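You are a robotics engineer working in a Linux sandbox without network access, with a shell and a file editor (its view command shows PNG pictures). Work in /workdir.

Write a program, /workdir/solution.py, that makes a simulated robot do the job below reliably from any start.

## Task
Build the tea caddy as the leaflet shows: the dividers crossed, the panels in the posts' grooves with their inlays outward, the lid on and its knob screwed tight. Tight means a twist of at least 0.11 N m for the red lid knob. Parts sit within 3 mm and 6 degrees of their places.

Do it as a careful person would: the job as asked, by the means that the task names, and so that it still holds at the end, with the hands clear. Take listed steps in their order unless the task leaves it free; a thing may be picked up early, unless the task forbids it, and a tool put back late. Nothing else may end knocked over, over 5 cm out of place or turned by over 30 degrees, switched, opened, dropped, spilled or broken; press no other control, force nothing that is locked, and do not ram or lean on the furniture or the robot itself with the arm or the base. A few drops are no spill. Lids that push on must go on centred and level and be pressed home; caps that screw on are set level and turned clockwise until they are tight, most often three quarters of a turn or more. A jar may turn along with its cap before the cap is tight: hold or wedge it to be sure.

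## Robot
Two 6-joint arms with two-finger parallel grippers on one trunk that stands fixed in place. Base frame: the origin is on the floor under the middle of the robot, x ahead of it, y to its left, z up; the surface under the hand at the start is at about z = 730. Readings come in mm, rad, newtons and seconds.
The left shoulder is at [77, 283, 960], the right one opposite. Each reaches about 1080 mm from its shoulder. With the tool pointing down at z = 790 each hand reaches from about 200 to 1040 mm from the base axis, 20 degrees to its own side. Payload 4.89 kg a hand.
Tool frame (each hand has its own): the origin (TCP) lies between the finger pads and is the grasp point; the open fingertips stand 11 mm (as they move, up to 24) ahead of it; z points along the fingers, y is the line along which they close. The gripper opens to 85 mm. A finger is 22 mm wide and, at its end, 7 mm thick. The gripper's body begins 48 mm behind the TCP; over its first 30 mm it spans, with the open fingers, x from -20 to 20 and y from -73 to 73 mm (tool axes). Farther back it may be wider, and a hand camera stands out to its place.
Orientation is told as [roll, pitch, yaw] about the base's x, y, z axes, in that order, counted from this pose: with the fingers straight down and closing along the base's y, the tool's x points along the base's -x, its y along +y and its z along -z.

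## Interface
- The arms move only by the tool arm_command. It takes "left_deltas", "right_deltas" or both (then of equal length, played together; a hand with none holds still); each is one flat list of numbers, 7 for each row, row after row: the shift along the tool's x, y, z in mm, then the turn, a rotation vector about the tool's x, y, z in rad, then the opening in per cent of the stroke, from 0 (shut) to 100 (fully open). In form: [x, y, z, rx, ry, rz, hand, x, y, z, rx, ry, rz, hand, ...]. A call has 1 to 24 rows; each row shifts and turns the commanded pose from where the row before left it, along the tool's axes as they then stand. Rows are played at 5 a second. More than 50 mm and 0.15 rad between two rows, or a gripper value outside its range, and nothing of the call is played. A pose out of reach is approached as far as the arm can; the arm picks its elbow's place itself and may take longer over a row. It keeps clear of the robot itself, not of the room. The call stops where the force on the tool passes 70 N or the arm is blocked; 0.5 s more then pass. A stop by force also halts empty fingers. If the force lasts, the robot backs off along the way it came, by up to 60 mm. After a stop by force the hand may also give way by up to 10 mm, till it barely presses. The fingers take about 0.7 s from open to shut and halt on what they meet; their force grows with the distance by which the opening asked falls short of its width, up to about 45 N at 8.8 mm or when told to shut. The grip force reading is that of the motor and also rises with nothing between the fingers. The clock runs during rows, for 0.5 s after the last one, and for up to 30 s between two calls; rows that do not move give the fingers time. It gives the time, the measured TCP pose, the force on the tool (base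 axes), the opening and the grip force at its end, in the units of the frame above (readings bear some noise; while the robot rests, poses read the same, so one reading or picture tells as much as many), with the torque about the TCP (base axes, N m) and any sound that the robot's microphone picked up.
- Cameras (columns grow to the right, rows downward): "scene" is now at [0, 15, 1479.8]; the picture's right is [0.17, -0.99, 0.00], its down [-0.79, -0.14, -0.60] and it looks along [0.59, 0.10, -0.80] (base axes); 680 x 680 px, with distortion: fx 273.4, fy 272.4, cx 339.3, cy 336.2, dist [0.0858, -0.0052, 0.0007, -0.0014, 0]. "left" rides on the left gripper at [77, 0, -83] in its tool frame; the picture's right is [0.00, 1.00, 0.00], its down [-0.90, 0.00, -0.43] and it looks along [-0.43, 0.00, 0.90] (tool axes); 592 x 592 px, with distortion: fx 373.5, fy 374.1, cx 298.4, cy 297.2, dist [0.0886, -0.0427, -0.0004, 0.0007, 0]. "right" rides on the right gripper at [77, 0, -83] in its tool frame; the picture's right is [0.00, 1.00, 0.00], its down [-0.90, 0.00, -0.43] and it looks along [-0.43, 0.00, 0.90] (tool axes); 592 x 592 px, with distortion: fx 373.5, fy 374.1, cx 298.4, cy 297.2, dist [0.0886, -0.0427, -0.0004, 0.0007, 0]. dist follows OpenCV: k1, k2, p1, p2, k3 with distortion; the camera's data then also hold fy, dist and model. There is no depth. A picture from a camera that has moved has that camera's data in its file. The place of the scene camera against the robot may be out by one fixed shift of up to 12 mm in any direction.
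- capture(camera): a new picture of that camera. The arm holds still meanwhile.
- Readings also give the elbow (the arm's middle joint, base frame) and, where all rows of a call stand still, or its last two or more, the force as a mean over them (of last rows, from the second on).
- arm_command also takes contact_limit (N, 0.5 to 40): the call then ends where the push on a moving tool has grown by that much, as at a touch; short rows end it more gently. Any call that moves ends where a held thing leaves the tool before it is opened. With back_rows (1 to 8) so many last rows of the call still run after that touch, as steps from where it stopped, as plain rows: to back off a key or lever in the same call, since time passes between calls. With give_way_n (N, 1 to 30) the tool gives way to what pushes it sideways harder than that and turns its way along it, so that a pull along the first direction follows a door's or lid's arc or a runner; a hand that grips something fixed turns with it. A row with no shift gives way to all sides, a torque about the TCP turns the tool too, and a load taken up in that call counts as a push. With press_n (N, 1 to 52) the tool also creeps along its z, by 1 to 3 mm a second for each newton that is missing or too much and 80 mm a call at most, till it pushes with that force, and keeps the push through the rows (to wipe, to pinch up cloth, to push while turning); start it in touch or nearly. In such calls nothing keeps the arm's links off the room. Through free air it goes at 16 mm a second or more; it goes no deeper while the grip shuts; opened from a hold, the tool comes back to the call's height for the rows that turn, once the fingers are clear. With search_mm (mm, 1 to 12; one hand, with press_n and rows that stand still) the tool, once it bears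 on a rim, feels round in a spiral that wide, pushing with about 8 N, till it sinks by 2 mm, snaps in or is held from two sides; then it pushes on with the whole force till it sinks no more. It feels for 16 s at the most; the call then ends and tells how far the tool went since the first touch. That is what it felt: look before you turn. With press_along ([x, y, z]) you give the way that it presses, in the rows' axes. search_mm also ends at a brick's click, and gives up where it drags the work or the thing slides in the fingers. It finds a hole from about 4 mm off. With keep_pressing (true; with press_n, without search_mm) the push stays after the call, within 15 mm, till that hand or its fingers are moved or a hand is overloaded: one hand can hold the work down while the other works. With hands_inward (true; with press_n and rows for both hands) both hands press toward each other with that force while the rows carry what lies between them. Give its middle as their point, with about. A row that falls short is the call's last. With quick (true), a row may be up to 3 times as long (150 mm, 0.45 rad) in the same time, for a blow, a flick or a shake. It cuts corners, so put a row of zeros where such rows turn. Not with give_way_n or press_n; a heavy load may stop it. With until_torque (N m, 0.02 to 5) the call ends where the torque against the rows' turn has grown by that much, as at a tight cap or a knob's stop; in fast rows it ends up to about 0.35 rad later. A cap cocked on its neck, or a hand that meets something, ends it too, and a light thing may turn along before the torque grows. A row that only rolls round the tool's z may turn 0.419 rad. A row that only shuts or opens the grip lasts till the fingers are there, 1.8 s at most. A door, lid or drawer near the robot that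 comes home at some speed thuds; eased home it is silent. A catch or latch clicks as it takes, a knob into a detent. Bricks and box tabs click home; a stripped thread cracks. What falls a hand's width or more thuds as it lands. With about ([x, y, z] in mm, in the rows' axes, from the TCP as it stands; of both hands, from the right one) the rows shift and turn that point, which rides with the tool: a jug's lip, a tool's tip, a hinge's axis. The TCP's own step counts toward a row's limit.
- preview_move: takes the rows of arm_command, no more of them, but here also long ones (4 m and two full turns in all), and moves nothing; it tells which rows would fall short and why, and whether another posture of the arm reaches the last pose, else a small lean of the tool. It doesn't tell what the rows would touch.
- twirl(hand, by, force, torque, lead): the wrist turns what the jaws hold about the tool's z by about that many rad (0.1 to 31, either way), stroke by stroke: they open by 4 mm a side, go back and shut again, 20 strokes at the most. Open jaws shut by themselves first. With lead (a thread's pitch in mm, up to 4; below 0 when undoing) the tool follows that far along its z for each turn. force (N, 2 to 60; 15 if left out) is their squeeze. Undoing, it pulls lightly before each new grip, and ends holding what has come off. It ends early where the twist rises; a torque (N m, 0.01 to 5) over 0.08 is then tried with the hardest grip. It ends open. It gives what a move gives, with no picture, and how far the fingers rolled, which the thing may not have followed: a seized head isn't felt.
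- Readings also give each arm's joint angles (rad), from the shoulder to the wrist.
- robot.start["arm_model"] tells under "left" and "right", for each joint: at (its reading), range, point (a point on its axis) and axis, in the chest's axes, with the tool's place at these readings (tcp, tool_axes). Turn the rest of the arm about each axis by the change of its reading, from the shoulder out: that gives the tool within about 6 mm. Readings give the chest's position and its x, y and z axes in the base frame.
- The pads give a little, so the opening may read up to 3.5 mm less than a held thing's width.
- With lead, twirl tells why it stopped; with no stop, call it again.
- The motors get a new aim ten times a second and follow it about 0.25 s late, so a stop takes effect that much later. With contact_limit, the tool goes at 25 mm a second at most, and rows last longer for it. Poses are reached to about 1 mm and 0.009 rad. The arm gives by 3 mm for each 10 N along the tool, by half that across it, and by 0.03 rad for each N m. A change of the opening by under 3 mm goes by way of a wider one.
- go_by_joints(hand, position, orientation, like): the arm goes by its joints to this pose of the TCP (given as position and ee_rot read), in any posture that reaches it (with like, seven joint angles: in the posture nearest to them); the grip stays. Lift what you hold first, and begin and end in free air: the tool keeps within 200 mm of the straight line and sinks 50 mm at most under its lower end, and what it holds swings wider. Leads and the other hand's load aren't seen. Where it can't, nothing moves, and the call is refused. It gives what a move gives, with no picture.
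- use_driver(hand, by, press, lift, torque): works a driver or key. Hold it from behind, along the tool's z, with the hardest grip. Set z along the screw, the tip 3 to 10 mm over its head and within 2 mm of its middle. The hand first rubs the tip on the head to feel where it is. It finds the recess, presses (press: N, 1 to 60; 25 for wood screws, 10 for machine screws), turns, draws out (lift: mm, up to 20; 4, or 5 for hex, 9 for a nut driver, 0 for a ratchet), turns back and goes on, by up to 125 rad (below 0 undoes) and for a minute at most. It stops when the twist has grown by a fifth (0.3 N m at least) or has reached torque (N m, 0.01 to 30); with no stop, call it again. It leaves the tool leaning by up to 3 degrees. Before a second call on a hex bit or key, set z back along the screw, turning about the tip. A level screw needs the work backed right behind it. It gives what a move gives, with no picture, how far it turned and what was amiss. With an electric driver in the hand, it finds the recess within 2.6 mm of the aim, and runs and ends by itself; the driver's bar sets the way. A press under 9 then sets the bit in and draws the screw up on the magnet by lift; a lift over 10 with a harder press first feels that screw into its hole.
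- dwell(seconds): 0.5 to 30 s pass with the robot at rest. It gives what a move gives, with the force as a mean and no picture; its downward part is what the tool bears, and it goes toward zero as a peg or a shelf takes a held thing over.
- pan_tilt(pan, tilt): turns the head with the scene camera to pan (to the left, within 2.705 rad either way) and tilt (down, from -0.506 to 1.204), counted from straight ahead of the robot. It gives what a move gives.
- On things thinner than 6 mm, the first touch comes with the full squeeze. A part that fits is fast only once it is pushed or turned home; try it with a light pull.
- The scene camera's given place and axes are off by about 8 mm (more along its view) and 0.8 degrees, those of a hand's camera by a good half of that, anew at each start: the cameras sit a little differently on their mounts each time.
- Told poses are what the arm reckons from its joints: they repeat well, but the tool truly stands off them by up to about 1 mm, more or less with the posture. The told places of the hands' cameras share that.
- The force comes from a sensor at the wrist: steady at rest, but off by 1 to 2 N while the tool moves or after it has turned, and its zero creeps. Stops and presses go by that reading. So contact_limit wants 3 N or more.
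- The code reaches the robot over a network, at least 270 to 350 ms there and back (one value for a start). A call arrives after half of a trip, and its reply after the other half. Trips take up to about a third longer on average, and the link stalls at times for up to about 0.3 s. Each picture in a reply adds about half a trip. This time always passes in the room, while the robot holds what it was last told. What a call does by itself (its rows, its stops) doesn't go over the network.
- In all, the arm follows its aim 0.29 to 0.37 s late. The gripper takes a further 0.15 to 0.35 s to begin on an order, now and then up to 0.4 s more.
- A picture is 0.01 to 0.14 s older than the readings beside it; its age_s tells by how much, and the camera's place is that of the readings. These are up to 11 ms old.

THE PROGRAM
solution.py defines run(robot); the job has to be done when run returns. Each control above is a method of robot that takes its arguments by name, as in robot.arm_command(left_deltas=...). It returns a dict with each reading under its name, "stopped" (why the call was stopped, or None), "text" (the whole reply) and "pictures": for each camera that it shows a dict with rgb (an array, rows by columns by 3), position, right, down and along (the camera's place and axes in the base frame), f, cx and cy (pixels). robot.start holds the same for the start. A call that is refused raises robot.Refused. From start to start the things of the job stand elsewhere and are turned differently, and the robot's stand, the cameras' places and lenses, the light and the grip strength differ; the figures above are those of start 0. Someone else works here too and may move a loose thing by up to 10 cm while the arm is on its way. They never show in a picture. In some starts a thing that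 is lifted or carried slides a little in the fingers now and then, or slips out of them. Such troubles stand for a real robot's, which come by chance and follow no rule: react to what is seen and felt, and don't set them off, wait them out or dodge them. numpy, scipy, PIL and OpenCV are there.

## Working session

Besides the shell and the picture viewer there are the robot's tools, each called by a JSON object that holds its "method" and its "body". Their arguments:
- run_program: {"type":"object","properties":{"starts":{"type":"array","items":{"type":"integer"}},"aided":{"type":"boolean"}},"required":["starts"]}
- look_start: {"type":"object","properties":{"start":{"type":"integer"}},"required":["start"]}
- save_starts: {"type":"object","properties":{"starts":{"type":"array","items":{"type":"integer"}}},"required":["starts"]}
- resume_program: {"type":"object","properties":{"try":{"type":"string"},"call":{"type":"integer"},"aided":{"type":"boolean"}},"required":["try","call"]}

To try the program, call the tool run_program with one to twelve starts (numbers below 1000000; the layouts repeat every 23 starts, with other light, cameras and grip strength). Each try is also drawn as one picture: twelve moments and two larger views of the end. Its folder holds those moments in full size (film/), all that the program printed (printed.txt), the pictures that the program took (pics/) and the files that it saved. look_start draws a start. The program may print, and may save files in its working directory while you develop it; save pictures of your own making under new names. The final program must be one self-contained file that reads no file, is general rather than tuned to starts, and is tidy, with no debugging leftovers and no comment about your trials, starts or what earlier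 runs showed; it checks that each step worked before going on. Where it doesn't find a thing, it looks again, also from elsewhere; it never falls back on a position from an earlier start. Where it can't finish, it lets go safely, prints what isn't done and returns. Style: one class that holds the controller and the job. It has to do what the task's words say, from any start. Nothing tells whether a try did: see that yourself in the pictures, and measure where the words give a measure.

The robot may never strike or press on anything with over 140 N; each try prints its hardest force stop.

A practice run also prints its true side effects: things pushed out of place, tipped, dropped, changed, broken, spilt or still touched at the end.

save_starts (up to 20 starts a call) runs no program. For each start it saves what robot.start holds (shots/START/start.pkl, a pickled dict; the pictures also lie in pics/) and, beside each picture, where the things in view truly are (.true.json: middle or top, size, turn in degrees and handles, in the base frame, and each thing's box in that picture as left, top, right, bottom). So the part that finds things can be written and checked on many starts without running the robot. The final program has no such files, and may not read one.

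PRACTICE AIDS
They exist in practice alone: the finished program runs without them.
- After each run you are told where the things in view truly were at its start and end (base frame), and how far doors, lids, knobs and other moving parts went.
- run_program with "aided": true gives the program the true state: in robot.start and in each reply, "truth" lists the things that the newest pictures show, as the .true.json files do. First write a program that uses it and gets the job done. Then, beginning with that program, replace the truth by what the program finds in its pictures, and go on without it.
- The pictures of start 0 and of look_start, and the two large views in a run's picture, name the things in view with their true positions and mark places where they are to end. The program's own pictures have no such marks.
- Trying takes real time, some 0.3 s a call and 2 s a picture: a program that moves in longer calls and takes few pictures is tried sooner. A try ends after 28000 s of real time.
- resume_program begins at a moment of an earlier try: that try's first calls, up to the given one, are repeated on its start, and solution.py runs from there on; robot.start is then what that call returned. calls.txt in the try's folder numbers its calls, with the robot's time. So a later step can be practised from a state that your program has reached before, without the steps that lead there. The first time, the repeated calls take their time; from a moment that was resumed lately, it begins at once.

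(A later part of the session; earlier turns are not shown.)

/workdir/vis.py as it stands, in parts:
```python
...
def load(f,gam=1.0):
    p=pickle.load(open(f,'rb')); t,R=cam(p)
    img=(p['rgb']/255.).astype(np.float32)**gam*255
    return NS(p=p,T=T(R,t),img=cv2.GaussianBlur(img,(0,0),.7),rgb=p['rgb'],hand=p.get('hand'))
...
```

View /workdir/m1.png

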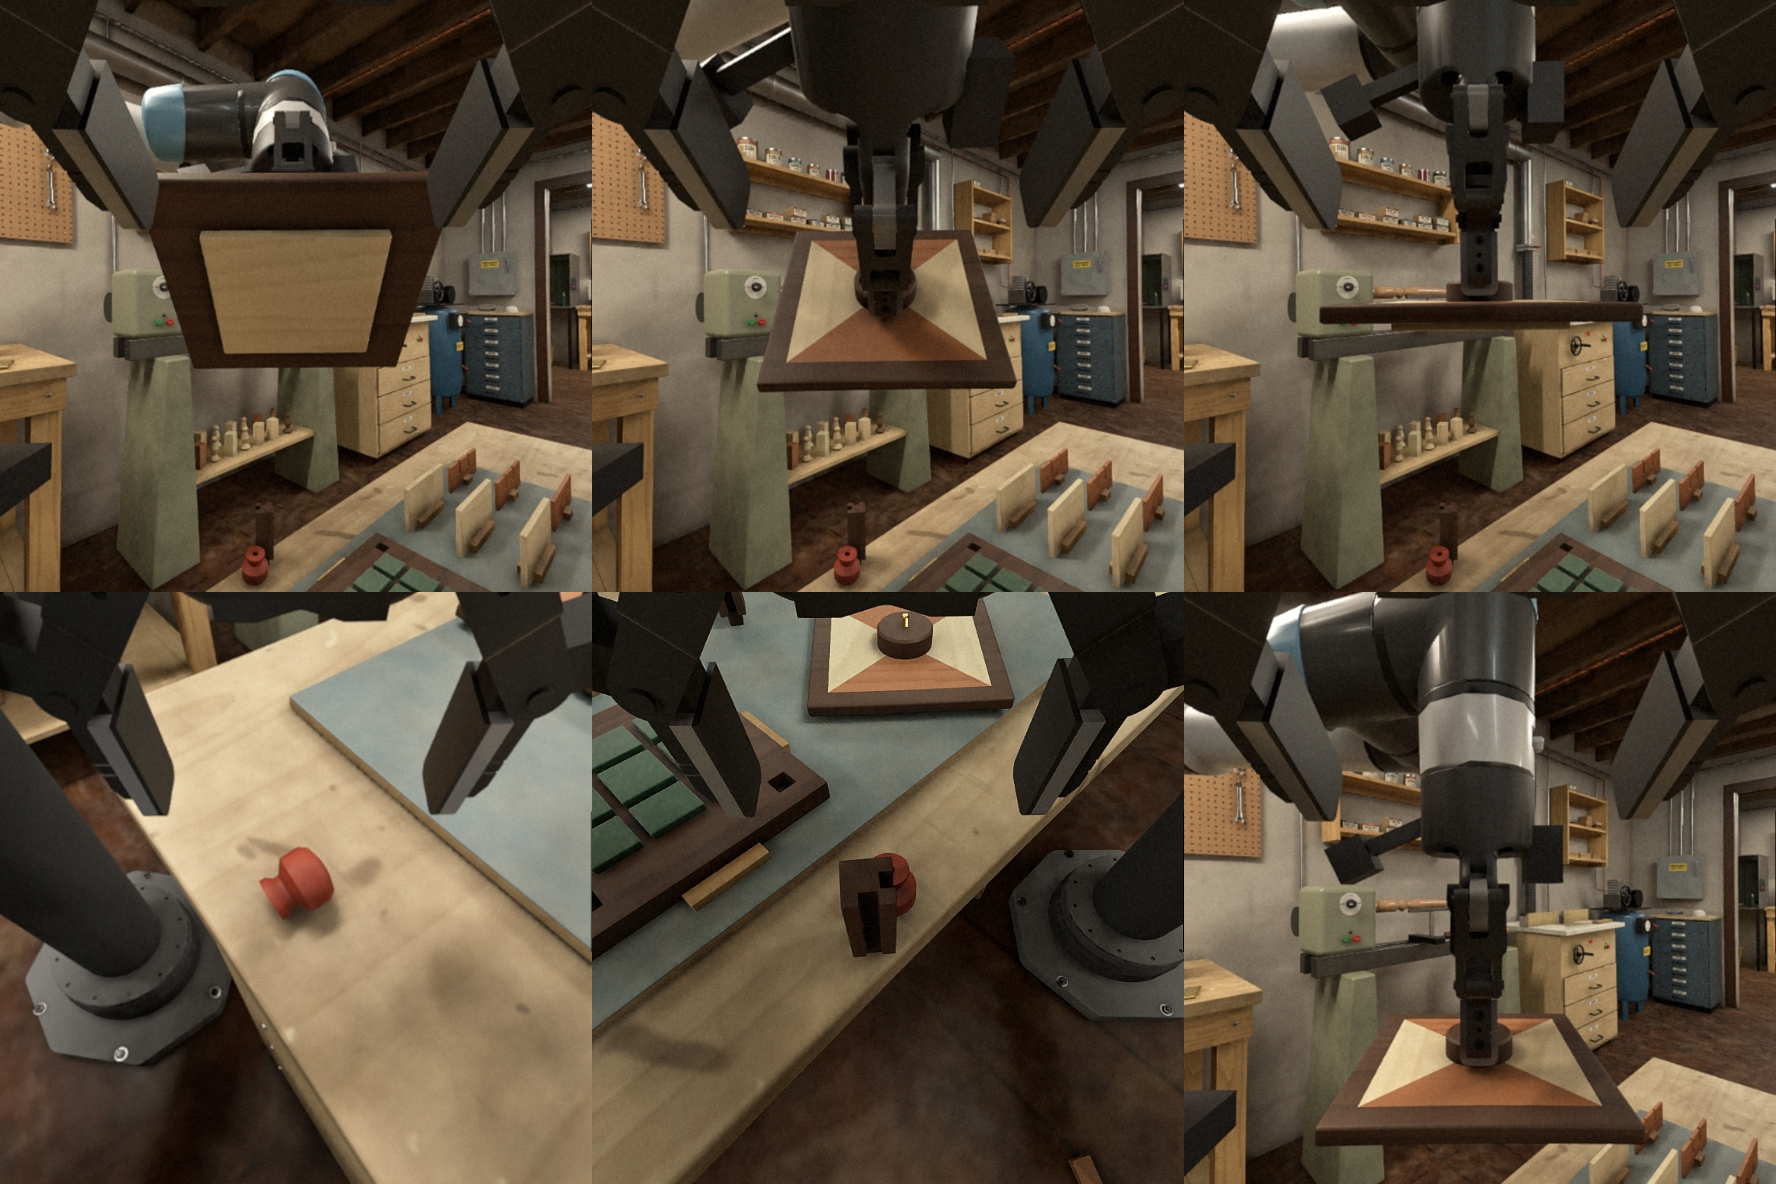

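```bash
cd /workdir; ls; cat dev.py; cat lib.py; cat vis.py
```

```text
cal008.pkl
cal1.npy
cal2.npy
dev.py
exp.py
lib.py
m1.png
m2.png
m3.png
mont.py
pics
runs
shots
solution.py
start0
t1.py
t2.py
tab.py
vis.py
import numpy as np, pickle, cv2
from scipy.spatial.transform import Rotation as Rot
from PIL import Image
R0=np.diag([-1.,1,-1])
rad=np.radians
def Rof(r): return Rot.from_euler('xyz',r).as_matrix()@R0
def Rz(a): return Rot.from_euler('z',a).as_matrix()
def Ry(a): return Rot.from_euler('y',a).as_matrix()
def Rx(a): return Rot.from_euler('x',a).as_matrix()
def wrap(a): return (a+np.pi)%(2*np.pi)-np.pi
def tool(yaw,pitch=0,roll=0): return Rz(rad(yaw))@Ry(rad(-pitch))@Rx(rad(roll))@R0
def ik(h,p,R):
    sg=1 if h=='left' else -1
    B=np.array([60,420*sg,960.]); z=R[:,2]; W=p-242*z-B
    r=np.hypot(W[0],W[1]); phi=np.arctan2(W[1],W[0])+sg*np.arcsin(134/r)
    n=np.array([-np.sin(phi),np.cos(phi),0]); f=np.array([n[1],-n[0],0])
    u=np.cross(z,n); s5=np.linalg.norm(u); u/=s5
    w1=W-100*u; d=np.hypot(w1@f,w1[2])
    rho=np.arctan2(-np.cross(-u,R[:,0])@z,-u@R[:,0])
    return dict(phi=phi,d=d,rho=rho,s5=s5,w1=w1+B,u=u)
class C:
    def __init__(s,robot):
        s.r=robot; s.last=robot.start; s.g={h:float(np.clip(robot.start[h+'_finger_gap']/.85,0,100)) for h in ('left','right')}
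    def pose(s,h): return np.array(s.last[h+'_position'],float),Rof(s.last[h+'_ee_rot'])
    def cmd(s,h,rows,**kw):
        for i in range(0,len(rows),24):
            s.last=s.r.arm_command(**{h+'_deltas':[float(x) for r in rows[i:i+24] for x in r]},**kw)
            if s.last['stopped']: break
        return s.last
    def split(s,h,p,R):
        z=R[:,2]; ax=np.cross([0,0,-1],z); a=np.arctan2(np.linalg.norm(ax),-z[2]); t=ax/(np.linalg.norm(ax)+1e-12)*a
        M=Rot.from_rotvec(-t).as_matrix()@R@R0; y=np.arctan2(M[1,0],M[0,0]); k=ik(h,p,R); ref=k['phi']+k['rho']
        return np.r_[p,t[:2],ref+wrap(y-ref)]
    def move(s,h,p,R,step=45,say=True,**kw):
        p=np.array(p,float);p0,Ra=s.pose(h)
        a,b=s.split(h,p0,Ra),s.split(h,p,R)
        n=int(max(1,np.ceil(np.linalg.norm(p-p0)/step),np.ceil(np.linalg.norm((b-a)[3:])/0.13)))
        rows=[];Rc=Ra
        for i in range(1,n+1):
            q=a+(b-a)*i/n; Rn=Rot.from_rotvec([q[3],q[4],0]).as_matrix()@Rz(q[5])@R0
            rows.append(list(Rc.T@(p-p0)/n)+list(Rot.from_matrix(Rc.T@Rn).as_rotvec())+[s.g[h]]); Rc=Rn
        s.cmd(h,rows,**kw)
        p1,R1=s.pose(h)
        if say: print(h,'to',np.round(p,1),'err',np.round(p1-p,1),np.round(Rot.from_matrix(R1@R.T).as_rotvec(),3),'d %.0f rho %.2f'%(ik(h,p,R)['d'],ik(h,p,R)['rho']),'F',s.last[h+'_force'],s.last['stopped'])
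    def grip(s,h,mm):
        s.g[h]=mm/.85; s.cmd(h,[[0]*6+[s.g[h]]]); print('grip',mm,s.last[h+'_finger_gap'],s.last[h+'_gripper_force'],s.last[h+'_force'],s.last['stopped'])
    def snap(s,h,name):
        c=s.r.capture(camera=h); pic=dict(c['pictures'][h]); pic['read']={k:v for k,v in s.last.items() if k not in('pictures','text')}; pic['truth']=c.get('truth'); pic['hand']=h
        Image.fromarray(pic['rgb'][::-1,::-1] if h!='scene' else pic['rgb']).save(name+'.png'); pickle.dump(pic,open(name+'.pkl','wb')); return pic
    def look(s,h,target,dist,yaw,elev,name,roll=0):
        R=tool(yaw,90-elev-25.47,roll); a=R@np.array([-.43,0,.9028])
        s.move(h,np.array(target)-a*dist-R@np.array([77,0,-83]),R)
        return s.snap(h,name)
import numpy as np, cv2, json, pickle
from scipy.spatial.transform import Rotation as Rot
from PIL import Image
def loadpic(stem):
    d=json.load(open(stem+'.json')); d['rgb']=np.array(Image.open(stem+'.png').convert('RGB')); return d
def cam(p):
    R=np.array([p['right'],p['down'],p['along']],float).T
    u,s,v=np.linalg.svd(R); return np.array(p['position'],float),u@v
def proj(p,X,pose=None):
    t,R=pose or cam(p)
    q=(np.asarray(X,float)-t)@R
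    x,y=q[...,0]/q[...,2],q[...,1]/q[...,2]
    k1,k2,p1,p2,k3=p['dist']; r=x*x+y*y; g=1+r*(k1+r*(k2+r*k3))
    return np.stack([p['f']*(x*g+2*p1*x*y+p2*(r+2*x*x))+p['cx'],p['fy']*(y*g+p1*(r+2*y*y)+2*p2*x*y)+p['cy']],-1)
def Rz(a): return Rot.from_euler('z',a).as_matrix()
def rect(p,o,ex,ey,W,H,s,pose=None):
    u,v=np.meshgrid((np.arange(int(W*s))+.5)/s-W/2,(np.arange(int(H*s))+.5)/s-H/2)
    m=proj(p,np.array(o)+u[...,None]*ex+v[...,None]*ey,pose).astype(np.float32)
    return cv2.remap(p['rgb'],m[...,0],m[...,1],cv2.INTER_CUBIC)
from lib import *
from dev import Rof,rad,tool,Ry,Rx
from types import SimpleNamespace as NS
def T(R=np.eye(3),p=(0,0,0)):
    M=np.eye(4);M[:3,:3]=R;M[:3,3]=p;return M
def ex(v): return T(cv2.Rodrigues(np.array(v[3:6],float))[0],v[:3])
def ap(M,X): return X@M[:3,:3].T+M[:3,3]
def load(f,gam=1.0):
    p=pickle.load(open(f,'rb')); t,R=cam(p)
    img=(p['rgb']/255.).astype(np.float32)**gam*255
    return NS(p=p,T=T(R,t),img=cv2.GaussianBlur(img,(0,0),.7),rgb=p['rgb'],hand=p.get('hand'))
def px(v,X,C): return proj(v.p,X,(C[:3,3],C[:3,:3]))
def samp(segs,counts):
    P=[];D=[]
    for (a,b),n in zip(segs,counts):
        a=np.array(a,float);b=np.array(b,float);L=np.linalg.norm(b-a);m=min(1.2/L,.3)
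        s=np.linspace(m,1-m,n) if n>1 else np.array([.5]);P.append(a+s[:,None]*(b-a));D.append(np.tile((b-a)/L,(n,1)))
    return np.vstack(P),np.vstack(D)
def hidden(eye,X,boxes):
    if not len(boxes): return np.zeros(len(X),bool)
    B=np.array(boxes,float);lo=B[:,0::2]+.03;hi=B[:,1::2]-.03;d=(eye-X)[:,None,:]+1e-9
    a=(lo-X[:,None])/d;b=(hi-X[:,None])/d
    t0=np.minimum(a,b).max(2);t1=np.maximum(a,b).min(2)
    return ((t1>np.maximum(t0,0))&(t0<1)).any(1)
def match(v,X,D,C,r):
    u=px(v,X,C);t=px(v,X+D*.5,C)-u;t/=np.linalg.norm(t,axis=1)[:,None]+1e-9;n=np.c_[-t[:,1],t[:,0]]
    s=np.arange(-r-1,r+1.01,.5);prof=0
    for k in(-1,0,1):
        m=(u[:,None]+s[None,:,None]*n[:,None]+k*t[:,None]).astype(np.float32)
        prof=prof+cv2.remap(v.img,m[...,0],m[...,1],cv2.INTER_LINEAR,borderMode=cv2.BORDER_REPLICATE)/3
    g=np.linalg.norm(prof[:,2:]-prof[:,:-2],axis=2);s=s[1:-1]
    pk=(g[:,1:-1]>=g[:,:-2])&(g[:,1:-1]>=g[:,2:])
    sc=np.minimum(g[:,1:-1],40)*pk*np.exp(-.5*(s[1:-1]/(.7*r))**2);i=sc.argmax(1)+1;k=np.arange(len(X))
    a,b,c=g[k,i-1],g[k,i],g[k,i+1];off=s[i]+.25*(a-c)/(a-2*b+c-1e-6)
    w=np.clip((b-3)/10,0,1)*(sc.max(1)>0)*((u>4)&(u<587)).all(1)
    return u+np.clip(off,-r-1,r+1)[:,None]*n,n,w
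def fit(views,model,x0,sig,radii=(8,5,3,2,2),say=False):
    """model(x,i)->(segs,boxes,pose,campose)"""
    x=np.array(x0,float);sig=np.array(sig,float)
    for r in radii:
        obs=[]
        for i,v in enumerate(views):
            segs,boxes,M,C=model(x,i);cnt=[max(1,int(np.linalg.norm(np.subtract(*s))/2.5)) for s in segs]
            P,D=samp(segs,cnt);eye=ap(np.linalg.inv(M),C[:3,3]);ok=~hidden(eye,P,boxes)
            if 'read' in v.p:
                rd=v.p['read'];H=T(Rof(rd[v.hand+'_ee_rot']),rd[v.hand+'_position']);g=rd[v.hand+'_finger_gap']/2;Hi=np.linalg.inv(H)
                tip=26 if g<35 else 14
                ok&=~hidden(ap(Hi,v.T[:3,3]),ap(Hi@M,P),[[-13,13,g-1,g+16,-30,tip],[-13,13,-g-16,-g+1,-30,tip],[-22,22,g-8,75,-90,-12],[-22,22,-75,8-g,-90,-12],[-38,38,-40,40,-200,-60]])
            q,n,w=match(v,ap(M,P),D@M[:3,:3].T,C,r);obs.append((cnt,q,n,w*ok))
        def res(x):
            o=[]
            for i,v in enumerate(views):
                segs,boxes,M,C=model(x,i);cnt,q,n,w=obs[i]
                o.append(((px(v,ap(M,samp(segs,cnt)[0]),C)-q)*n).sum(1))
            return np.concatenate(o)
        W=np.concatenate([o[3] for o in obs]);e=res(x);h=sig*1e-3
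        J=np.array([(res(x+np.eye(len(x))[k]*h[k])-e)/h[k] for k in range(len(x))]).T;dx=np.zeros(len(x))
        for c in(r,r/2,r/4,r/4):
            w=W/(1+((e+J@dx)/c)**2)**2/.5**2
            A=J.T@(J*w[:,None])+np.diag(sig**-2);dx=np.linalg.solve(A,-J.T@(w*e)-(x-x0)/sig**2)
        x=x+dx;e=e+J@dx
        if say:print(r,'inl',(W*(abs(e)<1)).sum()/W.sum(),'rms',np.sqrt((W*e*e*(abs(e)<1)).sum()/(W*(abs(e)<1)).sum()))
    return x,np.sqrt(np.diag(np.linalg.inv(A)))
def draw(v,segs,boxes,M,C,s=3,crop=True):
    im=cv2.resize(cv2.convertScaleAbs(v.rgb,alpha=1.5),None,fx=s,fy=s,interpolation=cv2.INTER_CUBIC)
    P,D=samp(segs,[max(1,int(np.linalg.norm(np.subtract(*g))/1.5)) for g in segs]);P=P[~hidden(ap(np.linalg.inv(M),C[:3,3]),P,boxes)]
    u=(px(v,ap(M,P),C)+.5)*s-.5
    for a in u: cv2.circle(im,tuple(np.round(a).astype(int)),1,(0,255,255),-1)
    if crop:
        lo=np.maximum(u.min(0)-30,0).astype(int);hi=(u.max(0)+30).astype(int);im=im[lo[1]:hi[1],lo[0]:hi[0]]
    return im
def sheet(ims,f,cols=3,size=520):
    M=np.zeros((size*((len(ims)+cols-1)//cols),size*cols,3),np.uint8)
    for i,im in enumerate(ims):
        k=size/max(im.shape[:2]);im=cv2.resize(im,None,fx=k,fy=k,interpolation=cv2.INTER_AREA)[:size,:size]
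        M[i//cols*size:i//cols*size+im.shape[0],i%cols*size:i%cols*size+im.shape[1]]=im
    Image.fromarray(M).save(f)
def loop(pts,z): return [((*pts[i],z),(*pts[(i+1)%len(pts)],z)) for i in range(len(pts))]
def rc(x0,x1,y0,y1): return [(x0,y0),(x1,y0),(x1,y1),(x0,y1)]
def prism(pts,z0,z1): return loop(pts,z0)+loop(pts,z1)+[((*p,z0),(*p,z1)) for p in pts]
def bx(b): return prism(rc(*b[:4]),*b[4:])
def basesegs(half=80,hp=60,hs=6.25,pi=16.25,pj=21.75,po=48,ph=5):
    segs=loop(rc(-half,half,-half,half),0);boxes=[[-half,half,-half,half,-16,0]]
    for a in(-1,1):
        for b in(-1,1): segs+=loop(rc(a*hp-hs,a*hp+hs,b*hp-hs,b*hp+hs),0)
    S=[(-po,-pj),(-pi,pi),(pj,po)]
    for a in S:
        for b in S: segs+=loop(rc(*a,*b),ph)
    return segs,boxes
def calib(V,B,yaw):
    from scipy.optimize import least_squares
    U=[]
    for v in V:
        f=v.img; m=((f[...,1]>1.08*f[...,0])&(f[...,1]>1.12*f[...,2])).astype(np.uint8)
        m=cv2.morphologyEx(cv2.morphologyEx(m,cv2.MORPH_OPEN,np.ones((5,5))),cv2.MORPH_CLOSE,np.ones((21,21)))
        n,l,st,ce=cv2.connectedComponentsWithStats(m);k=1+st[1:,4].argmax()
        c=cv2.findContours((l==k).astype(np.uint8),0,1)[0][0];q=cv2.approxPolyDP(cv2.convexHull(c),20,True)[:,0].astype(float)
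        h=np.c_[q,np.ones(len(q))];z=np.cross(np.cross(h[0],h[2]),np.cross(h[1],h[3]));U.append(z[:2]/z[2])
    r=least_squares(lambda x:np.r_[np.concatenate([px(v,np.r_[x[:2],760],v.T@ex([*x[2:5],0,0,0]))-u for v,u in zip(V,U)]),x[2:5]/5],[*B[:2],0,0,0])
    bs=basesegs();n=len(V)
    def model(x,i): return *bs,T(Rz(x[3]),x[:3]),V[i].T@ex(x[10+6*i:16+6*i])@ex(x[4:10])
    x,sd=fit(V,model,[*r.x[:2],755,rad(yaw),*r.x[2:5],0,0,0]+[0]*6*n,[3,3,3,.02]+[5]*3+[.01]*3+([.3]*3+[.001]*3)*n,(5,3,2,2),True)
    print(x[:3],np.degrees(x[3]),x[4:7],x[7:10]*1000)
    return T(Rz(x[3]),x[:3]),ex(x[4:10])
```

```bash
cd /workdir; cat exp.py; ls runs; ls runs/011_start1 runs/011_start1/pics; cat mont.py; cat tab.py
```

```text
def run(robot):
    c=C(robot)
    T=robot.start['truth']; get=lambda T,n:[t for t in T if n in t['name']]
    b=get(T,'caddy base')[0]; B=np.array([*b['centre'][:2],755.]); Q=Rz(rad(b['yaw']))
    h='left' if B[1]>0 else 'right'; o='right' if h=='left' else 'left'; sg=1 if h=='left' else -1
    log=open('log.txt','w')
    import builtins
    def look(t,dist,az,el,name):
        R=tool(az,90-el-25.47); a=R@np.array([-.43,0,.9028])
        p=np.array(t)-a*dist-R@np.array([77,0,-83]); c.move(h,p,R,say=False)
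        print(name,np.round(c.pose(h)[0]-p,1),'d %.0f'%ik(h,p,R)['d'],c.last['stopped'],file=log,flush=True)
        pic=dict(robot.capture(camera=h)['pictures'][h]); pic['read']={k:v for k,v in c.last.items() if k not in('pictures','text')}; pic['hand']=h
        pickle.dump(pic,open(name+'.pkl','wb'))
    def az(p): return np.degrees(np.arctan2(p[1]-420*sg,p[0]-60))
    c.move(o,[450,-420*sg,1080],R0,say=False)
    p,R=c.pose(h); c.move(h,[*B[:2]-60*np.array([np.cos(rad(az(B))),np.sin(rad(az(B)))]),1020],tool(az(B)),say=False)
    for i,(a,e,d) in enumerate([(0,65,300),(-90,82,240),(-90,48,240),(0,45,240),(90,48,240),(90,82,240)]):
        look(B,d,az(B)+a,e,'cal%d'%i)
    G=[(430,-40),(250,-40),(60,-40),(-130,-60),(-290,-40),(-280,170),(-110,190),(70,190),(250,190),(420,170)]
    for i,(x,y) in enumerate(G):
        t=B+Q@[x,y,-20]
        for el in(62,55,48,42):
            a=az(t)+(15 if i<5 else -15);R=tool(a,90-el-25.47);p=t-R@np.array([-.43,0,.9028])*340-R@np.array([77,0,-83])
            if ik(h,p,R)['d']<800:break
        look(t,340,a,el,'sur%d'%i)
    pickle.dump(robot.start,open('start.pkl','wb'))
    lid=get(T,'veneer');kn=get(T,'knob')
    if not lid or not kn or kn[0]['tilt']>5: return
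    lid=np.array(lid[0]['centre']);kn=np.array(kn[0]['centre'])
    def st(tag):
        r=c.last;print(tag,r['time'],r[h+'_position'],r[h+'_ee_rot'],'F',r[h+'_force'],'T',r[h+'_wrist_torque'],'gap',r[h+'_finger_gap'],r['stopped'],[l for l in r['text'].split('\n') if not l.startswith(('left_','right_','time','chest','head','stopped','truth'))][:6],file=log,flush=True)
    def vert(dz,n,**k):
        R=c.pose(h)[1];c.cmd(h,[[*(R.T@[0,0,dz/n]),0,0,0,c.g[h]]]*n,**k)
    def tr(name):
        T=c.snap(h,name)['truth'];print('   ',[(t['centre'],t['yaw'],t['tilt']) for t in get(T,'veneer')+get(T,'knob')],file=log,flush=True);return T
    def mv(p,R): c.move(h,p,R,say=False)
    R=tool(az(kn));c.g[h]=55;mv([*kn[:2],900],R);mv([*kn[:2],kn[2]+85],R);k2=get(tr('k0'),'knob')
    if k2: kn=np.array(k2[0]['centre'])
    mv([*kn[:2],kn[2]+60],R);vert(-41,10,contact_limit=6);c.g[h]=0;vert(0,1);st('grip');vert(100,4)
    mv([*lid[:2],880],R);l2=get(tr('k1'),'veneer')
    if l2: lid=np.array(l2[0]['centre'])
    top=lid[2]+17.5
    mv([*lid[:2],top+34+8],R);mv([*lid[:2],top+34+3],R);tr('k2');vert(-14,14,contact_limit=4);st('down (stud top %.1f)'%(top+34));tr('k3')
    mode=int(B[0]+kn[0])%3;print('mode',mode,file=log)
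    if mode==0:
        c.cmd(h,[[0]*7]*3,press_n=10,search_mm=2);st('search')
    if mode==1:
        c.cmd(h,[[0,0,0,0,0,.3,0]]*8,press_n=5);st('turn')
    for k in range(3):
        c.last=robot.twirl(hand=h,by=12,force=20,torque=.15,lead=1.0);st('twirl');tr('k4%d'%k)
        if c.last['stopped'] and 'nothing' in c.last['stopped']:break
    c.g[h]=100;vert(0,1);vert(60,2);tr('k5')
002_start1
004_start4
005_start1
006_start1
007_start1
008_start0
009_start4
010_start0
010_start1
010_start4
011_start0
011_start1
011_start10
011_start11
011_start13
011_start14
011_start15
011_start2
011_start21
011_start3
011_start6
011_start7
runs/011_start1:
cal0.pkl
cal1.pkl
cal2.pkl
cal3.pkl
cal4.pkl
cal5.pkl
calls.txt
film
film.png
log.txt
pics
printed.txt
solution.py
start.pkl
sur0.pkl
sur1.pkl
sur2.pkl
sur3.pkl
sur4.pkl
sur5.pkl
sur6.pkl
sur7.pkl
sur8.pkl
sur9.pkl

runs/011_start1/pics:
000_left.json
000_left.png
000_right.json
000_right.png
000_scene.json
000_scene.png
005_left.json
005_left.png
007_left.json
007_left.png
010_left.json
010_left.png
012_left.json
012_left.png
015_left.json
015_left.png
017_left.json
017_left.png
020_left.json
020_left.png
022_left.json
022_left.png
024_left.json
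024_left.png
027_left.json
027_left.png
029_left.json
029_left.png
031_left.json
031_left.png
034_left.json
034_left.png
036_left.json
036_left.png
039_left.json
039_left.png
041_left.json
041_left.png
import sys
from PIL import Image
def mont(files,out,cols=2,scale=1.0):
    ims=[Image.open(f).convert('RGB') for f in files]
    w,h=[int(v*scale) for v in ims[0].size]
    M=Image.new('RGB',(w*cols,h*((len(ims)+cols-1)//cols)))
    for i,im in enumerate(ims): M.paste(im.resize((w,h),Image.LANCZOS),((i%cols)*w,(i//cols)*h))
    M.save(out)
if __name__=='__main__':
    mont(sys.argv[4:],sys.argv[1],int(sys.argv[2]),float(sys.argv[3]))
import json,glob,sys
for s in range(26):
    T={}
    for c in ['scene','left','right']:
        for t in json.load(open(f'shots/{s}/pics/000_{c}.true.json'))['things']:
            T[(t['name'],tuple(t['centre']))]=t
    print('start',s)
    for n in sorted(set(k[0] for k in T)):
        L=[t for k,t in T.items() if k[0]==n]
        print('   ',n[:14].ljust(14),' | '.join('%d,%d,%d y%d t%d'%(*t['centre'],t['yaw'],t['tilt']) for t in L), L[0]['size'] if s==0 or 'leaf' in n else '')
```

```bash
cd /workdir; cat > m.py <<'E'
import sys,pickle,numpy as np,cv2
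from PIL import Image
def go(out,cols,scale,files):
    ims=[]
    for f in files:
        im=pickle.load(open(f,'rb'))['rgb'] if f.endswith('pkl') else np.array(Image.open(f).convert('RGB'))
        if im.shape[0]==592: im=im[::-1,::-1]
        ims.append(cv2.resize(np.ascontiguousarray(im),(int(592*scale),)*2,interpolation=cv2.INTER_AREA))
    while len(ims)%cols: ims.append(ims[0]*0)
    Image.fromarray(np.vstack([np.hstack(ims[i:i+cols]) for i in range(0,len(ims),cols)])).save(out)
if __name__=='__main__': go(sys.argv[1],int(sys.argv[2]),float(sys.argv[3]),sys.argv[4:])
E
python3 m.py m1.png 4 0.7 runs/011_start21/cal{0,1}.pkl runs/011_start21/sur?.pkl; python3 m.py m2.png 2 1.3 runs/011_start21/pics/000_scene.png runs/011_start11/pics/000_scene.png runs/011_start13/pics/000_scene.png runs/011_start10/pics/000_scene.png
```

```text
(no output)
```

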